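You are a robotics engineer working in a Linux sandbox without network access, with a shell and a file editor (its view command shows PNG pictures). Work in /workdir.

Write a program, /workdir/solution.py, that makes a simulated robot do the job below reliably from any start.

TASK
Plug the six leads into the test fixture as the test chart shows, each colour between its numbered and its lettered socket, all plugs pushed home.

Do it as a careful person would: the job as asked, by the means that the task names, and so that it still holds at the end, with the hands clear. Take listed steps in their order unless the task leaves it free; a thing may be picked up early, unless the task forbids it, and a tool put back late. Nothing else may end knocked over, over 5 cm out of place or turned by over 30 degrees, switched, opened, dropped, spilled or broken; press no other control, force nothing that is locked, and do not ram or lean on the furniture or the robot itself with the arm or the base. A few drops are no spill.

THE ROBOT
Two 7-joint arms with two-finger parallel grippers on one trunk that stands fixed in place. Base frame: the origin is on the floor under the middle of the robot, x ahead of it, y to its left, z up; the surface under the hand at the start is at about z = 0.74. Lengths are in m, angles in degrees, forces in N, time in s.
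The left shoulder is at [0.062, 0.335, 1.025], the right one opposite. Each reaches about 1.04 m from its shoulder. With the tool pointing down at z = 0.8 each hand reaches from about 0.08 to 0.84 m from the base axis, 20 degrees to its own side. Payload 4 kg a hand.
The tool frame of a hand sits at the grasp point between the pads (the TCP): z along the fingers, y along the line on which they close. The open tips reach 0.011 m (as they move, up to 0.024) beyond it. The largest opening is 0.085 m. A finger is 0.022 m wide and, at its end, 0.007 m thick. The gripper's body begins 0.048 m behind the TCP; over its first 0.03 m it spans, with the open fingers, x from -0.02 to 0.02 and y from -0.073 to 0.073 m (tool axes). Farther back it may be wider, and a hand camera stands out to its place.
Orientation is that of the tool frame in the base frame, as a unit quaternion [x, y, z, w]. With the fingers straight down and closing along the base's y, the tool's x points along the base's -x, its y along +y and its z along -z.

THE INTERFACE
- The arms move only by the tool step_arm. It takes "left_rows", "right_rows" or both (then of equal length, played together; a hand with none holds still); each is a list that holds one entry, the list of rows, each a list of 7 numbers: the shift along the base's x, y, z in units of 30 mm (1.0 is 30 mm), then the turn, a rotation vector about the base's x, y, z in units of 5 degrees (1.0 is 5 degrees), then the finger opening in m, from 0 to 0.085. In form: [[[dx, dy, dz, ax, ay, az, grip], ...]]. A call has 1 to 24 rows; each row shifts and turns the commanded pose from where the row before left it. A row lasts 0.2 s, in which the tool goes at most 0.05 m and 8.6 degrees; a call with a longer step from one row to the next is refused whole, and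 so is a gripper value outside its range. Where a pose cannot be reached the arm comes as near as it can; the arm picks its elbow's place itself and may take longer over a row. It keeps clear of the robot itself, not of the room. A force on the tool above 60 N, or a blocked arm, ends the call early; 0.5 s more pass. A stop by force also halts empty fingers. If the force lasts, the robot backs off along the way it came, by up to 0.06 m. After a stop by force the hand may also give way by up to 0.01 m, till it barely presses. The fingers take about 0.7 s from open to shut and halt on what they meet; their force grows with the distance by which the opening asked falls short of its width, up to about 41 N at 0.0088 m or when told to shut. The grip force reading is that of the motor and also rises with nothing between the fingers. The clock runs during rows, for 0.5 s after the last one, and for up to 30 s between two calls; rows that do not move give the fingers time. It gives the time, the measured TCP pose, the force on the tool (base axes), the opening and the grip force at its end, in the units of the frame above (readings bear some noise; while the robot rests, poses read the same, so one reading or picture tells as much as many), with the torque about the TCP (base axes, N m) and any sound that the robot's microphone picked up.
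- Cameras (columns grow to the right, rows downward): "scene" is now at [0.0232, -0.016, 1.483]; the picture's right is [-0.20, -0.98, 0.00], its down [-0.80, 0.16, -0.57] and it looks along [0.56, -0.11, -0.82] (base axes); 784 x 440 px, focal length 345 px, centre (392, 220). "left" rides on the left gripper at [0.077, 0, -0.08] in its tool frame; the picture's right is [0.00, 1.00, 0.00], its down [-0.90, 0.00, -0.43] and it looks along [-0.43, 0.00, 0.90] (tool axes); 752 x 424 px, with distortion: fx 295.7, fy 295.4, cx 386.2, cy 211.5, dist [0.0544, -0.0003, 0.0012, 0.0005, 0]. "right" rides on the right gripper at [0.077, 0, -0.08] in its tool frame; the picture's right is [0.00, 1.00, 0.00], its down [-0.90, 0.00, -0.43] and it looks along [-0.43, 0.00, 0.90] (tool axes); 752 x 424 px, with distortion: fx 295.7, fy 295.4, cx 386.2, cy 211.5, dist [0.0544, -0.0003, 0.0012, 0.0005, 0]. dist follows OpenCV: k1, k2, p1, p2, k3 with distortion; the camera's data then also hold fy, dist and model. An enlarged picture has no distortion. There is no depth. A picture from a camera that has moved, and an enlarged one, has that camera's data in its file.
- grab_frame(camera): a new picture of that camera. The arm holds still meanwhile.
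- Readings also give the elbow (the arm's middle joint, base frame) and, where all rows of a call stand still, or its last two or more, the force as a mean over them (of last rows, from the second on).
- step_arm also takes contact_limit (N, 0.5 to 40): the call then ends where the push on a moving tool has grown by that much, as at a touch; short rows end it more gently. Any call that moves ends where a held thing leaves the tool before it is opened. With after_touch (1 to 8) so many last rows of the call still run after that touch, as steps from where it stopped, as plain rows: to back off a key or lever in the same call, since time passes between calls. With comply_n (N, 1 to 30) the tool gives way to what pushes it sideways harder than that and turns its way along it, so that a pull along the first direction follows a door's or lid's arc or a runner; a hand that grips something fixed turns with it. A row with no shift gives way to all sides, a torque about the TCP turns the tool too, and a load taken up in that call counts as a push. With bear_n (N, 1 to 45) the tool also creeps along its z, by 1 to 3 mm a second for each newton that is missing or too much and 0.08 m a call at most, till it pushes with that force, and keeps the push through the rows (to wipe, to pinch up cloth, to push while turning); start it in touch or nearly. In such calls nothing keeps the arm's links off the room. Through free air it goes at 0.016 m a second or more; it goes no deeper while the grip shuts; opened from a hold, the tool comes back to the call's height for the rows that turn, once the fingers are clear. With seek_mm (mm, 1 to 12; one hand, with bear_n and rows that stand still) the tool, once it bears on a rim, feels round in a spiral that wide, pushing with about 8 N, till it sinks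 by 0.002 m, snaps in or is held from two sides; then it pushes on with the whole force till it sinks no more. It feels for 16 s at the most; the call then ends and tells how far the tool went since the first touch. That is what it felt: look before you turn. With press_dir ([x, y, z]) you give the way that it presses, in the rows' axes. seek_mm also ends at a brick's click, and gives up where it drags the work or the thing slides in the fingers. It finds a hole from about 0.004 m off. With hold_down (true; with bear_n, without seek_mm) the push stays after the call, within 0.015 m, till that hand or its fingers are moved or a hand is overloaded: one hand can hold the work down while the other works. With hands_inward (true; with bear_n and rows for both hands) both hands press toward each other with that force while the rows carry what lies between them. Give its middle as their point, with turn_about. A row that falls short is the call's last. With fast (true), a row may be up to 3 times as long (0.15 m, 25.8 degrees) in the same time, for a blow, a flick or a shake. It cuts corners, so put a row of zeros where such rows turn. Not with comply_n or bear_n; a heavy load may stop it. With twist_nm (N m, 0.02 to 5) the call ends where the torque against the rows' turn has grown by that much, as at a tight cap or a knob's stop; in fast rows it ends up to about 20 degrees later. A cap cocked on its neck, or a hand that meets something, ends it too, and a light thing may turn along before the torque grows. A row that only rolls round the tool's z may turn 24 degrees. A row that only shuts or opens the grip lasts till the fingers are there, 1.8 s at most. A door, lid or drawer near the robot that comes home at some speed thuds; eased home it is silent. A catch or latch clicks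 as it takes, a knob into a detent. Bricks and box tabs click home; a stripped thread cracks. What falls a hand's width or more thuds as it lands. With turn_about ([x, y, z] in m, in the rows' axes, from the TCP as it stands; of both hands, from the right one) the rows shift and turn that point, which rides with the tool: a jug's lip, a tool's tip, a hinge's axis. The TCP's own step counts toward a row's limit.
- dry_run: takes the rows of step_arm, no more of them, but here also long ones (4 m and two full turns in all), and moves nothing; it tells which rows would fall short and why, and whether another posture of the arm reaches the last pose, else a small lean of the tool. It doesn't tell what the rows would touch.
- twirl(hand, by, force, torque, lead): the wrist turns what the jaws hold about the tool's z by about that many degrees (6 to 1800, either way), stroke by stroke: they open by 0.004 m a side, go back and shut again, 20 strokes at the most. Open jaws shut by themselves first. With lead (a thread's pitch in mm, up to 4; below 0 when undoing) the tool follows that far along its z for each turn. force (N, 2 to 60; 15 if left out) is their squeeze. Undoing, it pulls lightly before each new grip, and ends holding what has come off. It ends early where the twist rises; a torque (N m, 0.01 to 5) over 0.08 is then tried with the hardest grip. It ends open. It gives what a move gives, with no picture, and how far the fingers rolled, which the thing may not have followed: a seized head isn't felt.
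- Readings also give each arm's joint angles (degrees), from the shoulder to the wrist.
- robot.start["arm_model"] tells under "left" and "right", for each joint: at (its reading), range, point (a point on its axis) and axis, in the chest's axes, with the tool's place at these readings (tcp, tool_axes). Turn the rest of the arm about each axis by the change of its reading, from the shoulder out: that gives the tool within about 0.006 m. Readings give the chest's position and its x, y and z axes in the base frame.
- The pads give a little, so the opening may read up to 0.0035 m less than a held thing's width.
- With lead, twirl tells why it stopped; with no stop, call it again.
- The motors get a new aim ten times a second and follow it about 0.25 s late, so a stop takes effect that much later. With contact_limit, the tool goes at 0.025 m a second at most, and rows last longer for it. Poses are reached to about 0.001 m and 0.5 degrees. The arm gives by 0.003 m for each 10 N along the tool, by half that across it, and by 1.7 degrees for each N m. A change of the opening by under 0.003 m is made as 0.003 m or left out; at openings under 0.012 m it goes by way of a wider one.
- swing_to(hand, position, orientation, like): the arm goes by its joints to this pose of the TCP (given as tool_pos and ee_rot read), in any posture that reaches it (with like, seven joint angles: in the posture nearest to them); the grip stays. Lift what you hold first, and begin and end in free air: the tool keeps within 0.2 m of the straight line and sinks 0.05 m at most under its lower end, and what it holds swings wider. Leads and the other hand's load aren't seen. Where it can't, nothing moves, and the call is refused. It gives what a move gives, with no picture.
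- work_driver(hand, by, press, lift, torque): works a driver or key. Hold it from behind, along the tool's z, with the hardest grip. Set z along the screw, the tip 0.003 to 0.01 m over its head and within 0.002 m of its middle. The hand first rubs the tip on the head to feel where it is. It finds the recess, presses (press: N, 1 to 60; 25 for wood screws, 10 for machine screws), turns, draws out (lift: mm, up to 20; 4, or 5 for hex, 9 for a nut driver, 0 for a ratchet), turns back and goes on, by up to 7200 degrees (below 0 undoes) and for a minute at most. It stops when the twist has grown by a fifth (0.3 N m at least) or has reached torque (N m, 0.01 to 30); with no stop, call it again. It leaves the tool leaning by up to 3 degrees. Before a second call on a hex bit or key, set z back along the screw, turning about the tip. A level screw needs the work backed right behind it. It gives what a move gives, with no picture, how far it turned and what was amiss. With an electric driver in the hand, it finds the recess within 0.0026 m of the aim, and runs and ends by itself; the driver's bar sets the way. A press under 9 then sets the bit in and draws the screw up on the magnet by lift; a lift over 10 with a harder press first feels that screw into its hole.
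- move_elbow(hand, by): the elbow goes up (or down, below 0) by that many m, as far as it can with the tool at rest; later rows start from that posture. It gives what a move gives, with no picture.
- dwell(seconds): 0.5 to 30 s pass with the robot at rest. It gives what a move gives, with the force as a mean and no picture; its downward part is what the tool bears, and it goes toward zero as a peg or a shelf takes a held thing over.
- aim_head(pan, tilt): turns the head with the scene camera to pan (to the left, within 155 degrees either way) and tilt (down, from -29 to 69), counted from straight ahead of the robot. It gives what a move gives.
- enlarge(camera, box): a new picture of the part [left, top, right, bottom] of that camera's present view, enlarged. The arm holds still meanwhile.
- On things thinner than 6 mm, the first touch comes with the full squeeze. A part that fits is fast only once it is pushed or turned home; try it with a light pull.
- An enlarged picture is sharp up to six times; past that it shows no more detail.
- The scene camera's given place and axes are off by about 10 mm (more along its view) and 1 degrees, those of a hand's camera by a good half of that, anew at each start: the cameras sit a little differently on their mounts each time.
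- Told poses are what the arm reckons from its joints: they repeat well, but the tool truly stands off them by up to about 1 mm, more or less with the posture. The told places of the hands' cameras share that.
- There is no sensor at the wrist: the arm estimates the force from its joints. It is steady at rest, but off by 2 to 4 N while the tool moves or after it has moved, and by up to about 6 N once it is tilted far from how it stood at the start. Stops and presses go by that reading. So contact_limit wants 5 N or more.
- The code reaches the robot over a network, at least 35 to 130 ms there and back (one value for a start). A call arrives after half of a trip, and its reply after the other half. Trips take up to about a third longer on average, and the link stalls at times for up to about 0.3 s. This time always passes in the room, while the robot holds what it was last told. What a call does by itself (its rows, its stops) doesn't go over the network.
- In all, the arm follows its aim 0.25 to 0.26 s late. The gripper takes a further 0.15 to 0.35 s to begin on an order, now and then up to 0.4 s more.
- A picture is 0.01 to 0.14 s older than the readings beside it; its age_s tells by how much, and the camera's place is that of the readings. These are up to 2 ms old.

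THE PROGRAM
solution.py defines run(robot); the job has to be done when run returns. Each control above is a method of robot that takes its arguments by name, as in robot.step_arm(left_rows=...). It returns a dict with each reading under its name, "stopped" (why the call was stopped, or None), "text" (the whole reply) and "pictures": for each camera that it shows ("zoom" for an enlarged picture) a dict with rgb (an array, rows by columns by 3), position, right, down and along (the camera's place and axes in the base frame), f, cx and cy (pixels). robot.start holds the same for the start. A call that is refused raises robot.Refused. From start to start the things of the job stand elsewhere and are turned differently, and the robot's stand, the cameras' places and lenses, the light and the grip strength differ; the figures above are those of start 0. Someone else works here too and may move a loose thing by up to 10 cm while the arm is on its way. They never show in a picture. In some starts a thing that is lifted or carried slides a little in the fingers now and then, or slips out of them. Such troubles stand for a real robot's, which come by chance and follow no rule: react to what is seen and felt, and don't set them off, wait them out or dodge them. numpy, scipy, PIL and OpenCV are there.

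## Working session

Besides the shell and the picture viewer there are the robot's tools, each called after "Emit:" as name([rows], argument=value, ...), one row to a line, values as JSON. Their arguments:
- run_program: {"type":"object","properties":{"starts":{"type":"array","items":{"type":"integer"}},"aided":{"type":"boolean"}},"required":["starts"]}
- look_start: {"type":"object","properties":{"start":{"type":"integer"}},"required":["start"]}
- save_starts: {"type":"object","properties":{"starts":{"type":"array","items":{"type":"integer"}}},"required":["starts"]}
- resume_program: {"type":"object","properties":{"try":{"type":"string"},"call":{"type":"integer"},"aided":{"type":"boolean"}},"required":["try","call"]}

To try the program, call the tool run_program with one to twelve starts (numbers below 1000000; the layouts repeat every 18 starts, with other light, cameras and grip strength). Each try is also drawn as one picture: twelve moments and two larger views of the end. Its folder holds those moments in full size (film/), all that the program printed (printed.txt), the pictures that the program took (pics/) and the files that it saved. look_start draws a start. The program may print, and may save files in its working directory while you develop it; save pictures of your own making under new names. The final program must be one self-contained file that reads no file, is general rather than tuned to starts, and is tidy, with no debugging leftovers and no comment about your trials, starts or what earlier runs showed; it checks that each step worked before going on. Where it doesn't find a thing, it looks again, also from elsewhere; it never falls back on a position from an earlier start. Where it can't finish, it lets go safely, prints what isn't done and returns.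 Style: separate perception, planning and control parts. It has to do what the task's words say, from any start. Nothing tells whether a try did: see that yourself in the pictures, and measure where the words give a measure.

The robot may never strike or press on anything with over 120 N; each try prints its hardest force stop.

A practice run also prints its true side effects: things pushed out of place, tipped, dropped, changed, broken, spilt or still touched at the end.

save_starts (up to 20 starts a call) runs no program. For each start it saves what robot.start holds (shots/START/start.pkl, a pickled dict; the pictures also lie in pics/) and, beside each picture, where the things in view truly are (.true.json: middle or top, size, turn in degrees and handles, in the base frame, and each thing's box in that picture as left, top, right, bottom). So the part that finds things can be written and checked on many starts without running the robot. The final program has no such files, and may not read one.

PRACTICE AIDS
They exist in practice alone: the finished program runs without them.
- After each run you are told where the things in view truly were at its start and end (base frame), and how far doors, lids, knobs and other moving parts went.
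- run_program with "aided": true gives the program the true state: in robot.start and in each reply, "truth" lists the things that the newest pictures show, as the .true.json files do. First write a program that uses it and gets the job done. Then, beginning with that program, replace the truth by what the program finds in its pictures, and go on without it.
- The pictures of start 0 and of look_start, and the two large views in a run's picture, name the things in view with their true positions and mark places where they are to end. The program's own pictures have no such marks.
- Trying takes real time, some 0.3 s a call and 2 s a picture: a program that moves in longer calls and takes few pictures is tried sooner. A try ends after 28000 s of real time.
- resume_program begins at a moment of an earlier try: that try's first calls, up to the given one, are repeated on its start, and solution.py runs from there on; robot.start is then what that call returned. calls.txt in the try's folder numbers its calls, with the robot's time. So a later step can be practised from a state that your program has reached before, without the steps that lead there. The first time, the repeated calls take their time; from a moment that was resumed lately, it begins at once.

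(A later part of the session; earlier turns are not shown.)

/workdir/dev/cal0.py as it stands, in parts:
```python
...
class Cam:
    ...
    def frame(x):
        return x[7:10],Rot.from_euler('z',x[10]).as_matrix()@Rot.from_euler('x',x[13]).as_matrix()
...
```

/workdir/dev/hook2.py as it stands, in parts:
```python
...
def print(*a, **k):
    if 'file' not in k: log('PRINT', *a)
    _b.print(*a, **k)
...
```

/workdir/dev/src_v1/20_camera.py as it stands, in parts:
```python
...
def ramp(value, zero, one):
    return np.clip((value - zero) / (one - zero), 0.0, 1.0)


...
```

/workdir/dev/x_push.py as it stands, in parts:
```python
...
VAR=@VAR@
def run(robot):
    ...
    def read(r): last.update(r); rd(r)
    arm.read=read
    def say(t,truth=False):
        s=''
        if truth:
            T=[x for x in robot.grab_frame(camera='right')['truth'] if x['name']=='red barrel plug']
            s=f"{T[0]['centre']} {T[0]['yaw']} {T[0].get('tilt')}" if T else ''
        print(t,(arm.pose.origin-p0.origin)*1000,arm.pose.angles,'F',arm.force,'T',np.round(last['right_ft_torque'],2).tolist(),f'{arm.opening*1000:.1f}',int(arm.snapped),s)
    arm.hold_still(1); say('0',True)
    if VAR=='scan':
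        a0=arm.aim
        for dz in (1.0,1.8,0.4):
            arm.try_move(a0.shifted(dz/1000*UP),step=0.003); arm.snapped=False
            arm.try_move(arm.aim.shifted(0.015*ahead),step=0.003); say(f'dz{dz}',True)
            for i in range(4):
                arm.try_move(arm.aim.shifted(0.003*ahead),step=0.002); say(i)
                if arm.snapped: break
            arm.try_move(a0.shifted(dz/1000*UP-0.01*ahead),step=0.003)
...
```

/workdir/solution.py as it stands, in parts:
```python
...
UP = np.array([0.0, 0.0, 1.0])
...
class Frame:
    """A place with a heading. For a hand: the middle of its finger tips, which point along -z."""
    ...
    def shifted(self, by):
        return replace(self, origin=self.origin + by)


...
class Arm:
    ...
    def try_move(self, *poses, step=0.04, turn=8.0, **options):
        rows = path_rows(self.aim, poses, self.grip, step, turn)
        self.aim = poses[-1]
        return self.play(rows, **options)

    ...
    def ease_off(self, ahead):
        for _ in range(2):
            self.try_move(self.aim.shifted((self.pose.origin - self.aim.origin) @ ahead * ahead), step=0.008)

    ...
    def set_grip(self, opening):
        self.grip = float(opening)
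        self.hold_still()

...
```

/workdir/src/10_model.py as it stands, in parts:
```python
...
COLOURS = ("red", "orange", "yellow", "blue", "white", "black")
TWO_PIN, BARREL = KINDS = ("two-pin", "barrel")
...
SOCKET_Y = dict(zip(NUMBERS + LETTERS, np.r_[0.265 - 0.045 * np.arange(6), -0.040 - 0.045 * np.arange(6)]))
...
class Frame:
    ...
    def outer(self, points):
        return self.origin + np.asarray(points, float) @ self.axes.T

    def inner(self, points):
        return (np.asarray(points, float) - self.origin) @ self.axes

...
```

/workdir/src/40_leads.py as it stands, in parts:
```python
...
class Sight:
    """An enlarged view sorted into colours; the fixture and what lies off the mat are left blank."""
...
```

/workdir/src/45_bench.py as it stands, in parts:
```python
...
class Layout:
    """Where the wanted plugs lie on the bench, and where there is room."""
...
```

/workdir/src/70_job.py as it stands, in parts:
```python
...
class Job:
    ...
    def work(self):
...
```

Emit:
resume_program(try="009_start15", call=225, aided=true)

```text
start 15: the program ran to its end; ended at 348 s after 26 calls; force stops 0; side effects: wj lead red b is still touched; picture: runs/011_start15/film.png
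truly, at the start (base frame, m): red test lead middle [0.395, 0.33, 0.743]; red two-pin plug middle [0.54, 0.273, 0.746], turned -122.0 degrees; red barrel plug middle [0.507, 0.223, 0.746], turned -122.0 degrees; white test lead middle [0.424, 0.153, 0.743]; white two-pin plug middle [0.58, 0.157, 0.746], turned -100.0 degrees; white barrel plug middle [0.569, 0.098, 0.746], turned -100.0 degrees; orange test lead middle [0.419, 0.028, 0.743]; orange two-pin plug middle [0.571, 0.056, 0.746], turned -91.0 degrees; orange barrel plug middle [0.57, -0.004, 0.746], turned -91.0 degrees; yellow test lead middle [0.424, -0.156, 0.744]; yellow two-pin plug middle [0.566, -0.092, 0.746], turned -75.0 degrees; yellow barrel plug middle [0.578, -0.149, 0.746], turned -76.0 degrees; black test lead middle [0.386, -0.181, 0.744]; black two-pin plug middle [0.545, -0.209, 0.747], turned -107.0 degrees; black barrel plug middle [0.512, -0.26, 0.746], turned -106.0 degrees; blue test lead middle [0.427, -0.304, 0.743]
truly, at the end (base frame, m): red test lead middle [0.445, -0.103, 0.755]; red two-pin plug middle [0.493, 0.142, 0.746], turned -31.0 degrees; red barrel plug middle [0.588, -0.28, 0.79], turned -90.0 degrees; white test lead middle [0.479, -0.012, 0.759]; white two-pin plug middle [0.614, 0.115, 0.79], turned -90.0 degrees; white barrel plug middle [0.613, -0.145, 0.79], turned -90.0 degrees; orange test lead middle [0.419, 0.027, 0.743]; orange two-pin plug middle [0.571, 0.056, 0.746], turned -91.0 degrees; orange barrel plug middle [0.57, -0.004, 0.746], turned -91.0 degrees; yellow test lead middle [0.424, -0.156, 0.744]; yellow two-pin plug middle [0.566, -0.092, 0.746], turned -75.0 degrees; yellow barrel plug middle [0.578, -0.15, 0.747], turned -76.0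 degrees; black test lead middle [0.386, -0.181, 0.744]; black two-pin plug middle [0.545, -0.209, 0.747], turned -107.0 degrees; black barrel plug middle [0.512, -0.259, 0.747], turned -108.0 degrees; blue test lead middle [0.467, -0.019, 0.755]
0 [-0.1 -0.1 -0.1] [-0.2 12.2  0.1] F [ 0.6  1.2 -1. ] T [-0.29, 0.04, -0.21] 13.0 0 [0.597, -0.28, 0.789] -90.0 90
dz1.0 [ 9.7 -0.4  1.3] [-0.3 11.6  0. ] F [-9.2  0.7  3.5] T [-0.38, 0.17, -0.33] 13.0 0 [0.607, -0.28, 0.79] -90.0 90
0 [10.8 -0.6  1.2] [-0.3 11.5  0. ] F [-11.8   0.9   5.2] T [-0.41, 0.39, -0.21] 13.0 0 
1 [11.8 -0.3  0.9] [-0.2 11.1  0. ] F [-17.3   1.2   5.9] T [-0.38, 0.3, -0.24] 13.0 0 
2 [12.9 -0.3 -0. ] [-0.2 10.9  0. ] F [-19.9   1.2   5.6] T [-0.48, 0.51, -0.26] 13.0 0 
3 [16.  -0.4 -0.5] [-0.2 10.7 -0.1] F [-19.3  -0.4   3.2] T [-0.23, 0.3, -0.24] 13.0 1 
dz1.8 [10.3 -0.6  1.4] [-0.2 11.6  0. ] F [-10.7  -0.3   4.7] T [-0.25, 0.06, -0.17] 13.0 0 [0.607, -0.28, 0.79] -90.0 89
0 [11.6 -0.4  1.5] [-0.2 11.4  0. ] F [-12.8  -0.1   5. ] T [-0.14, 0.17, -0.24] 13.0 0 
1 [12.4 -0.2  1.4] [-0.2 11.3  0. ] F [-16.4   0.2   6.1] T [-0.14, 0.27, -0.29] 13.0 0 
2 [13.2 -0.6  0.5] [-0.2 10.8 -0.1] F [-19.4   0.5   6.4] T [-0.33, 0.39, -0.17] 13.0 0 
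3 [17.3 -0.6  0.7] [-0.2 10.9 -0.1] F [-17.6   1.    3.3] T [-0.33, 0.28, -0.18] 13.0 1 
dz0.4 [11.5 -0.6  1. ] [-0.2 11.8  0. ] F [-11.8   1.5   4.3] T [-0.37, -0.22, -0.27] 13.0 0 [0.607, -0.28, 0.79] -90.0 90
0 [12.3 -0.6  0.9] [-0.1 11.5 -0.1] F [-15.4   1.7   5.5] T [-0.4, -0.07, -0.25] 13.0 0 
1 [13.1 -0.6  0.1] [-0.1 11.3 -0.1] F [-18.3   1.7   5.9] T [-0.28, -0.08, -0.25] 13.0 0 
2 [13.7 -0.6 -0.5] [-0.1 10.8 -0.1] F [-22.    0.4   7.1] T [-0.24, 0.12, -0.23] 13.0 0 
3 [14.  -0.6 -0.8] [-0.1 10.4 -0.2] F [-25.4   0.8   6.5] T [-0.24, 0.13, -0.28] 13.0 0
```

```bash
cd /workdir; python3 - <<'E'
s=open('dev/x_push.py').read()
s=s.replace("    if VAR=='scan':","""    if VAR=='loop':
        a0=arm.aim
        for dz,wig in ((0.7,0),(0,0),(-0.7,0),(-0.7,1)):
            line=p0.shifted(dz/1000*UP)
            arm.try_move(a0.shifted(dz/1000*UP),step=0.003); arm.snapped=False
            arm.try_move(arm.aim.shifted(0.015*ahead),step=0.003); say(f'dz{dz}',True)
            for i in range(6):
                off=line.origin-arm.pose.origin; off-=off@ahead*ahead
                t=Frame(arm.aim.origin+0.003*ahead+0.8*off,*(arm.aim.angles+0.8*(line.angles-arm.pose.angles)*[0,1,0]))
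                arm.try_move(*([t.shifted(0.002*UP),t.shifted(-0.002*UP)] if wig and i>1 else []),t,step=0.001)
                if i>1 or arm.snapped: say(i)
                if arm.snapped or arm.force[0]<-26: break
            arm.try_move(a0.shifted(dz/1000*UP-0.01*ahead),step=0.003)
        return
    if VAR=='scan':""")
open('dev/x_push.py','w').write(s)
E
mk(){ cat src/10* src/20* src/60* > solution.py; sed "s/@VAR@/'$1'/" dev/x_push.py >> solution.py; }; mk loop
```

```text
(no output)
```

Emit:
resume_program(try="009_start15", call=225, aided=true)

```text
start 15: the program ran to its end; ended at 381 s after 40 calls; force stops 0; side effects: wj lead red b is still touched; picture: runs/012_start15/film.png
truly, at the start (base frame, m): red test lead middle [0.395, 0.33, 0.743]; red two-pin plug middle [0.54, 0.273, 0.746], turned -122.0 degrees; red barrel plug middle [0.507, 0.223, 0.746], turned -122.0 degrees; white test lead middle [0.424, 0.153, 0.743]; white two-pin plug middle [0.58, 0.157, 0.746], turned -100.0 degrees; white barrel plug middle [0.569, 0.098, 0.746], turned -100.0 degrees; orange test lead middle [0.419, 0.028, 0.743]; orange two-pin plug middle [0.571, 0.056, 0.746], turned -91.0 degrees; orange barrel plug middle [0.57, -0.004, 0.746], turned -91.0 degrees; yellow test lead middle [0.424, -0.156, 0.744]; yellow two-pin plug middle [0.566, -0.092, 0.746], turned -75.0 degrees; yellow barrel plug middle [0.578, -0.149, 0.746], turned -76.0 degrees; black test lead middle [0.386, -0.181, 0.744]; black two-pin plug middle [0.545, -0.209, 0.747], turned -107.0 degrees; black barrel plug middle [0.512, -0.26, 0.746], turned -106.0 degrees; blue test lead middle [0.427, -0.304, 0.743]
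truly, at the end (base frame, m): red test lead middle [0.443, -0.102, 0.755]; red two-pin plug middle [0.493, 0.142, 0.746], turned -31.0 degrees; red barrel plug middle [0.584, -0.279, 0.788], turned -91.0 degrees; white test lead middle [0.479, -0.012, 0.759]; white two-pin plug middle [0.614, 0.115, 0.79], turned -90.0 degrees; white barrel plug middle [0.613, -0.145, 0.79], turned -90.0 degrees; orange test lead middle [0.419, 0.027, 0.743]; orange two-pin plug middle [0.571, 0.056, 0.746], turned -91.0 degrees; orange barrel plug middle [0.57, -0.004, 0.746], turned -91.0 degrees; yellow test lead middle [0.424, -0.156, 0.744]; yellow two-pin plug middle [0.566, -0.092, 0.746], turned -75.0 degrees; yellow barrel plug middle [0.578, -0.15, 0.747], turned -76.0 degrees; black test lead middle [0.386, -0.181, 0.744]; black two-pin plug middle [0.545, -0.209, 0.747], turned -107.0 degrees; black barrel plug middle [0.512, -0.259, 0.747], turned -108.0 degrees; blue test lead middle [0.467, -0.019, 0.755]
0 [-0.1 -0.1 -0.1] [-0.2 12.2  0.1] F [ 0.6  1.2 -1. ] T [-0.29, 0.04, -0.21] 13.0 0 [0.597, -0.28, 0.789] -90.0 90
dz0.7 [ 9.7 -0.4  1. ] [-0.3 11.6  0. ] F [-9.4  0.9  2.7] T [-0.46, 0.14, -0.31] 13.0 0 [0.607, -0.28, 0.79] -90.0 90
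2 [12.5 -0.3 -0. ] [-0.3 11.8 -0.3] F [-19.5  -1.    5.8] T [-0.23, 0.13, -0.16] 13.0 0 
3 [13.1 -0.2 -0.5] [-0.4 11.4 -0.4] F [-24.7  -1.9   6.8] T [-0.25, 0.21, -0.21] 13.0 0 
4 [14.1 -0.4 -1.2] [-0.5 12.1 -0.1] F [-26.1  -2.3   5.1] T [-0.12, 0.41, -0.29] 13.0 0 
dz0 [10.3 -0.4  0.4] [-0.3 11.8  0. ] F [-8.9 -1.1  3.6] T [-0.23, 0.15, -0.22] 13.0 0 [0.606, -0.28, 0.789] -91.0 92
2 [13.  -0.3 -0.6] [-0.4 11.7 -0.3] F [-21.5  -0.4   8. ] T [-0.35, 0.2, -0.36] 13.0 0 
3 [13.4 -0.5 -1.3] [-0.2 11.9 -0.3] F [-25.3  -1.    7.5] T [-0.43, 0.18, -0.37] 13.0 0 
4 [13.7 -0.5 -1.6] [-0.1 11.5 -0.3] F [-27.5  -1.6   6.2] T [-0.37, 0.3, -0.38] 13.0 0 
dz-0.7 [11.2 -0.3 -1.3] [-0.5 11.8 -0.1] F [-8.  -2.9  3.5] T [-0.03, -0.05, -0.24] 13.0 0 [0.606, -0.28, 0.788] -91.0 94
2 [12.6 -0.6 -1.1] [-0.2 11.8 -0.3] F [-17.9  -5.2   5. ] T [0.29, 0.22, -0.17] 13.0 0 
3 [13.2 -0.2 -1.2] [-0.3 11.6 -0.3] F [-22.5  -4.5   4.6] T [0.14, 0.31, -0.21] 13.0 0 
4 [13.8 -0.4 -1.8] [-0.1 11.6 -0.5] F [-25.4  -5.8   5.4] T [0.13, 0.56, -0.34] 13.0 0 
5 [14.4 -0.5 -2.4] [-0.3 11.9 -0.2] F [-28.5  -5.    5.7] T [-0.02, 0.45, -0.28] 13.0 0 
dz-0.7 [11.9 -0.8 -2. ] [-0.3 11.8  0. ] F [-8.1 -0.4  0.1] T [-0.32, -0.27, -0.27] 13.0 0 [0.606, -0.28, 0.788] -90.0 95
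2 [13.7 -0.4 -1.6] [-0.3 11.8 -0.3] F [-16.3  -3.1  -1.7] T [-0.16, 0.05, -0.2] 13.0 0 
3 [14.  -0.4 -1.6] [-0.5 11.9 -0.5] F [-21.3  -3.1   0.6] T [-0.29, 0.14, -0.3] 13.0 0 
4 [14.6 -0.6 -1.5] [-0.5 11.6 -0.6] F [-23.6  -4.4   0.4] T [-0.31, 0.28, -0.3] 13.0 0 
5 [14.7 -0.6 -1.6] [-0.4 11.7 -0.4] F [-28.5  -5.4   1.1] T [-0.17, 0.3, -0.25] 13.0 0
```

```bash
cd /workdir; python3 - <<'E'
s=open('dev/x_push.py').read()
s=s.replace("    if VAR=='scan':","""    if VAR=='quick':
        a0=arm.aim
        for dz in (0,0.7,1.5,2.3,-0.5):
            arm.try_move(a0.shifted(dz/1000*UP),step=0.003); arm.snapped=False
            arm.try_move(arm.aim.shifted(0.014*ahead),step=0.003); say(f'dz{dz}',True)
            arm.try_move(arm.aim.shifted(0.014*ahead),step=0.007); say('  ',True)
            if dz<0: break
            arm.try_move(a0.shifted(dz/1000*UP-0.01*ahead),step=0.005)
        if arm.snapped:
            arm.try_move(a0.shifted(-0.01*ahead),step=0.005); arm.try_move(a0.shifted(0.014*ahead),step=0.005)
        arm.ease_off(ahead); arm.set_grip(0.025); say('open',True)
        return
    if VAR=='scan':""")
open('dev/x_push.py','w').write(s)
E
mk(){ cat src/10* src/20* src/60* > solution.py; sed "s/@VAR@/'$1'/" dev/x_push.py >> solution.py; }; mk quick
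```

```text
(no output)
```

Emit:
resume_program(try="009_start15", call=225, aided=true)

```text
start 15: the program ran to its end; ended at 350 s after 35 calls; force stops 0; side effects: none; picture: runs/013_start15/film.png
truly, at the start (base frame, m): red test lead middle [0.395, 0.33, 0.743]; red two-pin plug middle [0.54, 0.273, 0.746], turned -122.0 degrees; red barrel plug middle [0.507, 0.223, 0.746], turned -122.0 degrees; white test lead middle [0.424, 0.153, 0.743]; white two-pin plug middle [0.58, 0.157, 0.746], turned -100.0 degrees; white barrel plug middle [0.569, 0.098, 0.746], turned -100.0 degrees; orange test lead middle [0.419, 0.028, 0.743]; orange two-pin plug middle [0.571, 0.056, 0.746], turned -91.0 degrees; orange barrel plug middle [0.57, -0.004, 0.746], turned -91.0 degrees; yellow test lead middle [0.424, -0.156, 0.744]; yellow two-pin plug middle [0.566, -0.092, 0.746], turned -75.0 degrees; yellow barrel plug middle [0.578, -0.149, 0.746], turned -76.0 degrees; black test lead middle [0.386, -0.181, 0.744]; black two-pin plug middle [0.545, -0.209, 0.747], turned -107.0 degrees; black barrel plug middle [0.512, -0.26, 0.746], turned -106.0 degrees; blue test lead middle [0.427, -0.304, 0.743]
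truly, at the end (base frame, m): red test lead middle [0.457, -0.104, 0.755]; red two-pin plug middle [0.493, 0.142, 0.746], turned -31.0 degrees; red barrel plug middle [0.609, -0.28, 0.789], turned -90.0 degrees; white test lead middle [0.479, -0.012, 0.759]; white two-pin plug middle [0.614, 0.115, 0.79], turned -90.0 degrees; white barrel plug middle [0.613, -0.145, 0.79], turned -90.0 degrees; orange test lead middle [0.419, 0.027, 0.743]; orange two-pin plug middle [0.571, 0.056, 0.746], turned -91.0 degrees; orange barrel plug middle [0.57, -0.004, 0.746], turned -91.0 degrees; yellow test lead middle [0.424, -0.156, 0.744]; yellow two-pin plug middle [0.566, -0.092, 0.746], turned -75.0 degrees; yellow barrel plug middle [0.578, -0.15, 0.747], turned -76.0 degrees; black test lead middle [0.386, -0.181, 0.744]; black two-pin plug middle [0.545, -0.209, 0.747], turned -107.0 degrees; black barrel plug middle [0.512, -0.259, 0.747], turned -108.0 degrees; blue test lead middle [0.467, -0.019, 0.755]
0 [-0.1 -0.1 -0.1] [-0.2 12.2  0.1] F [ 0.6  1.2 -1. ] T [-0.29, 0.04, -0.21] 13.0 0 [0.597, -0.28, 0.789] -90.0 90
dz0 [ 9.6 -0.5  0.6] [-0.3 11.8  0. ] F [-8.1  0.3  4.2] T [-0.2, 0.15, -0.23] 13.0 0 [0.606, -0.28, 0.789] -90.0 91
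   [13.3 -0.3 -1.2] [-0.1 10.3 -0.2] F [-24.9   1.7   7.3] T [-0.43, 0.56, -0.31] 13.0 0 [0.609, -0.28, 0.788] -90.0 95
dz0.7 [10.4 -0.7 -0.4] [-0.1 11.6  0.1] F [-7.1 -0.3 -0.6] T [0.07, 0.15, -0.07] 13.0 0 [0.606, -0.28, 0.789] -90.0 93
   [13.7 -0.6 -0.5] [-0.2 10.3 -0.2] F [-25.1  -1.1   5.8] T [-0.17, 0.33, -0.23] 13.0 0 [0.609, -0.28, 0.789] -90.0 94
dz1.5 [10.7 -0.7  0.7] [-0.1 11.7  0.1] F [-6.9  0.9 -0.5] T [-0.12, -0.02, -0.31] 13.0 0 [0.606, -0.28, 0.79] -90.0 91
   [18.2 -0.5  1. ] [-0.1 10.8 -0.1] F [-17.5   0.8   3.6] T [-0.29, 0.24, -0.22] 13.0 1 [0.613, -0.28, 0.79] -90.0 91
dz2.3 [10.8 -0.4  2.1] [-0.2 11.8  0.1] F [-7.9  0.8 -0.6] T [-0.29, -0.27, -0.23] 13.0 0 [0.606, -0.28, 0.791] -90.0 88
   [18.5 -0.5  1.7] [-0.2 11.1 -0.1] F [-19.8  -0.1   4.9] T [-0.5, -0.13, -0.23] 13.0 1 [0.613, -0.28, 0.79] -90.0 88
dz-0.5 [11.1 -0.4  0.3] [-0.2 11.9  0. ] F [-5.3 -1.6  3. ] T [-0.2, -0.22, -0.34] 13.0 0 [0.606, -0.28, 0.789] -90.0 92
   [15.  -0.5 -0.3] [-0.2 10.7 -0.2] F [-24.2  -2.2   8.9] T [-0.02, 0.21, -0.12] 13.0 0 [0.609, -0.28, 0.789] -90.0 93
open [15.2 -0.5 -0.6] [-0.2 12.1  0.1] F [-1.   0.1 -1.2] T [-0.06, -0.21, -0.11] 24.8 0 [0.609, -0.28, 0.789] -90.0 94
```

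```bash
cd /workdir
cat > dev/t_order.py <<'E'
exec(open('/workdir/dev/load.py').read())
from functools import lru_cache
L=pickle.load(open('/workdir/dev/init.pkl','rb'))
CH={(c,k):s for c,ss in {'yellow':'1A','blue':'2C','white':'3B','red':'4E','black':'5F','orange':'6D'}.items() for k,s in zip(KINDS,ss)}
if not os.path.exists('/workdir/dev/initp.pkl'):
    pickle.dump({s:Layout([Sight(v,fx,e) for v in views],fx,e,set(CH)).plugs for s,(views,fx,e) in L.items()},open('/workdir/dev/initp.pkl','wb'))
P=pickle.load(open('/workdir/dev/initp.pkl','rb'))
def course(ends,seated,bend):
    roots=np.array([e-(0.05*s,0) for e,s in zip(ends,seated)]); length=0.575-0.05*sum(seated)
    mid=roots.mean(0); half=(roots[0]-roots[1])/2; c=np.linalg.norm(half)+1e-9; a=max(length/2,c); u=half/c; v=np.array([-u[1],u[0]])
    t=np.linspace(0,2*np.pi,72,endpoint=False)[:,None]
    ring=mid+a*np.cos(t)*u+np.sqrt(a*a-c*c)*np.sin(t)*v
    ap=ring[np.linalg.norm(ring-bend,axis=1).argmin()] if not all(seated) else ring[ring[:,0].argmin()]
    pts=[ends[0],roots[0],ap,roots[1],ends[1]]
    return np.vstack([np.linspace(p,q,n) for p,q,n in zip(pts,pts[1:],(5,30,30,5))])
for s,(views,fx,e) in sorted(L.items()):
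    pl=P[s]; names=sorted(pl); pos={n:fx.inner(pl[n].frame.origin)[:2] for n in names}; sock={n:np.array([0,SOCKET_Y[CH[n]]]) for n in names}
    bend={c:np.mean([fx.inner(pl[c,k].frame.outer([-0.28,0,0]))[:2] for k in KINDS],0) for c in COLOURS}
    @lru_cache(None)
    def crs(c,st): return course([sock[c,k] if x else pos[c,k] for k,x in zip(KINDS,st)],st,bend[c])
    @lru_cache(None)
    def dist(n,c,st):
        k=crs(c,st)
        if c==n[0]: k=k[35:] if n[1]==TWO_PIN else k[:35]
        return np.linalg.norm(k-pos[n],axis=1).min()
    @lru_cache(None)
    def over(n,own,c,st):
        k=crs(n[0],own); k=k[:35] if n[1]==TWO_PIN else k[35:]
        return np.linalg.norm(k[:,None]-crs(c,st),axis=-1).min()<0.008
    def cost(n,done):
        st={c:tuple((c,k) in done for k in KINDS) for c in COLOURS}; o=(n[0],KINDS[n[1]==TWO_PIN]); tr=abs(sock[n][1]-pos[n][1]); t=0
        for c in COLOURS:
            if any(st[c]):
                t+=3*ramp(dist(n,c,st[c]),0.045,0.018)
                if c!=n[0]: t+=over(n,st[n[0]],c,st[c])*(0.3+tr/0.2)*(1 if o in done else 3)*0.7
        if o not in done:
            a,b=(sock[n],pos[o]) if n[1]==TWO_PIN else (pos[o],sock[n]); a=a-bend[n[0]];b=b-bend[n[0]]
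            t+=4*(b[0]*a[1]-b[1]*a[0]<0)+tr
        return t
    @lru_cache(None)
    def best(done):
        if len(done)==len(names): return 0,()
        return min(((cost(n,done)+best(done|{n})[0],(n,)+best(done|{n})[1]) for n in names if n not in done))
    t,seq=best(frozenset()); out=[]
    for i,n in enumerate(seq):
        done=seq[:i]; st={c:tuple((c,k) in done for k in KINDS) for c in COLOURS}
        d=min([dist(n,c,st[c]) for c in COLOURS if any(st[c])]+[1]); ov=sum(over(n,st[n[0]],c,st[c]) for c in COLOURS if any(st[c]) and c!=n[0])
        out.append(('k' if n[0]=='black' else n[0][0])+n[1][0].upper()+'^'*ov+(f'({d*1000:.0f})' if d<0.035 else ''))
    print(s,round(t,1),*out)
E
python3 dev/t_order.py
```

```text
0 13.1 yB oB wT yT^(9) bT wB^(25) bB kB oT^^^ kT^(32) rB rT
1 14.0 oT wT yT kT oB^^(31) yB^^ bT wB^(25) bB kB rB rT(0)
2 8.2 oT wT yT oB^(33) yB^ wB^ bT bB kB kT(20) rB rT
3 8.3 kB yB oB wT yT^(32) kT oT^ wB^(23) bT bB rB rT
4 15.3 oT wT yT kB oB^(32) yB^^ kT^(35) rB rT(0) bT wB^(29) bB(4)
5 14.9 oT wT yT yB kT wB^ bT bB kB oB^^^^(24) rB rT(0)
6 14.3 wT yT oB^ yB^ kT(25) oT^ wB^ bT bB kB rB(22) rT(0)
7 18.1 yB oB wB wT yT^^(7) bT bB kB oT^^^ kT^(26) rB(34) rT(4)
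8 18.7 kB wT yT yB oB^ kT^ oT^ wB^(12) bT bB(0) rB rT(0)
9 14.7 yB oB oT wT yT^(19) wB^(27) rB bT kB bB kT(21) rT(0)
10 10.1 yB wB wT yT^ kB kT oB oT^^^ bT bB rB rT(0)
11 12.0 oT wT yT kB oB^ yB^^ bT kT^ wB^(30) bB^ rB(33) rT(27)
12 12.1 oT wT yT kT oB^^(23) yB kB wB^(5) rB bT bB rT^
13 15.5 kB wT yT oB^ kT oT^ yB^^ wB^ bT rT rB^(2) bB
14 11.8 kB wT yT yB oT^ kT^ oB^ wB^(14) bT bB rB rT(0)
15 16.0 yB oB oT wB wT yT^^(12) bT bB kB kT^(10) rB rT(0)
16 19.2 kB yB^ oB oT wB wT yT^^^(22) kT^(33) bT bB(17) rB rT(28)
```

```bash
cd /workdir && ls && wc -l src/* dev/*.py dev/*.sh
```

```text
dev
pics
runs
shots
solution.py
src
start0
   140 src/10_model.py
   202 src/20_camera.py
   106 src/30_chart.py
   183 src/40_leads.py
    94 src/45_bench.py
    81 src/50_plan.py
   179 src/55_grasp.py
   153 src/60_control.py
   332 src/70_job.py
    28 dev/base.py
    65 dev/cal0.py
    50 dev/cal1.py
    21 dev/collect.py
     4 dev/ed.py
    45 dev/hook.py
    66 dev/hook2.py
    23 dev/init.py
    15 dev/ins.py
    29 dev/load.py
    19 dev/look.py
    16 dev/mont.py
    16 dev/old.py
    19 dev/surv.py
    15 dev/surv0.py
    18 dev/t_chart.py
    31 dev/t_clut.py
    17 dev/t_face.py
    12 dev/t_fit.py
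    18 dev/t_fix.py
    11 dev/t_gb.py
    12 dev/t_hue.py
    49 dev/t_order.py
    21 dev/t_spot.py
     9 dev/v1.py
    16 dev/v2.py
    19 dev/v3.py
     8 dev/v4.py
    11 dev/v5.py
    10 dev/v6.py
    15 dev/v7.py
    64 dev/x_push.py
     4 dev/build.sh
  2246 total
```

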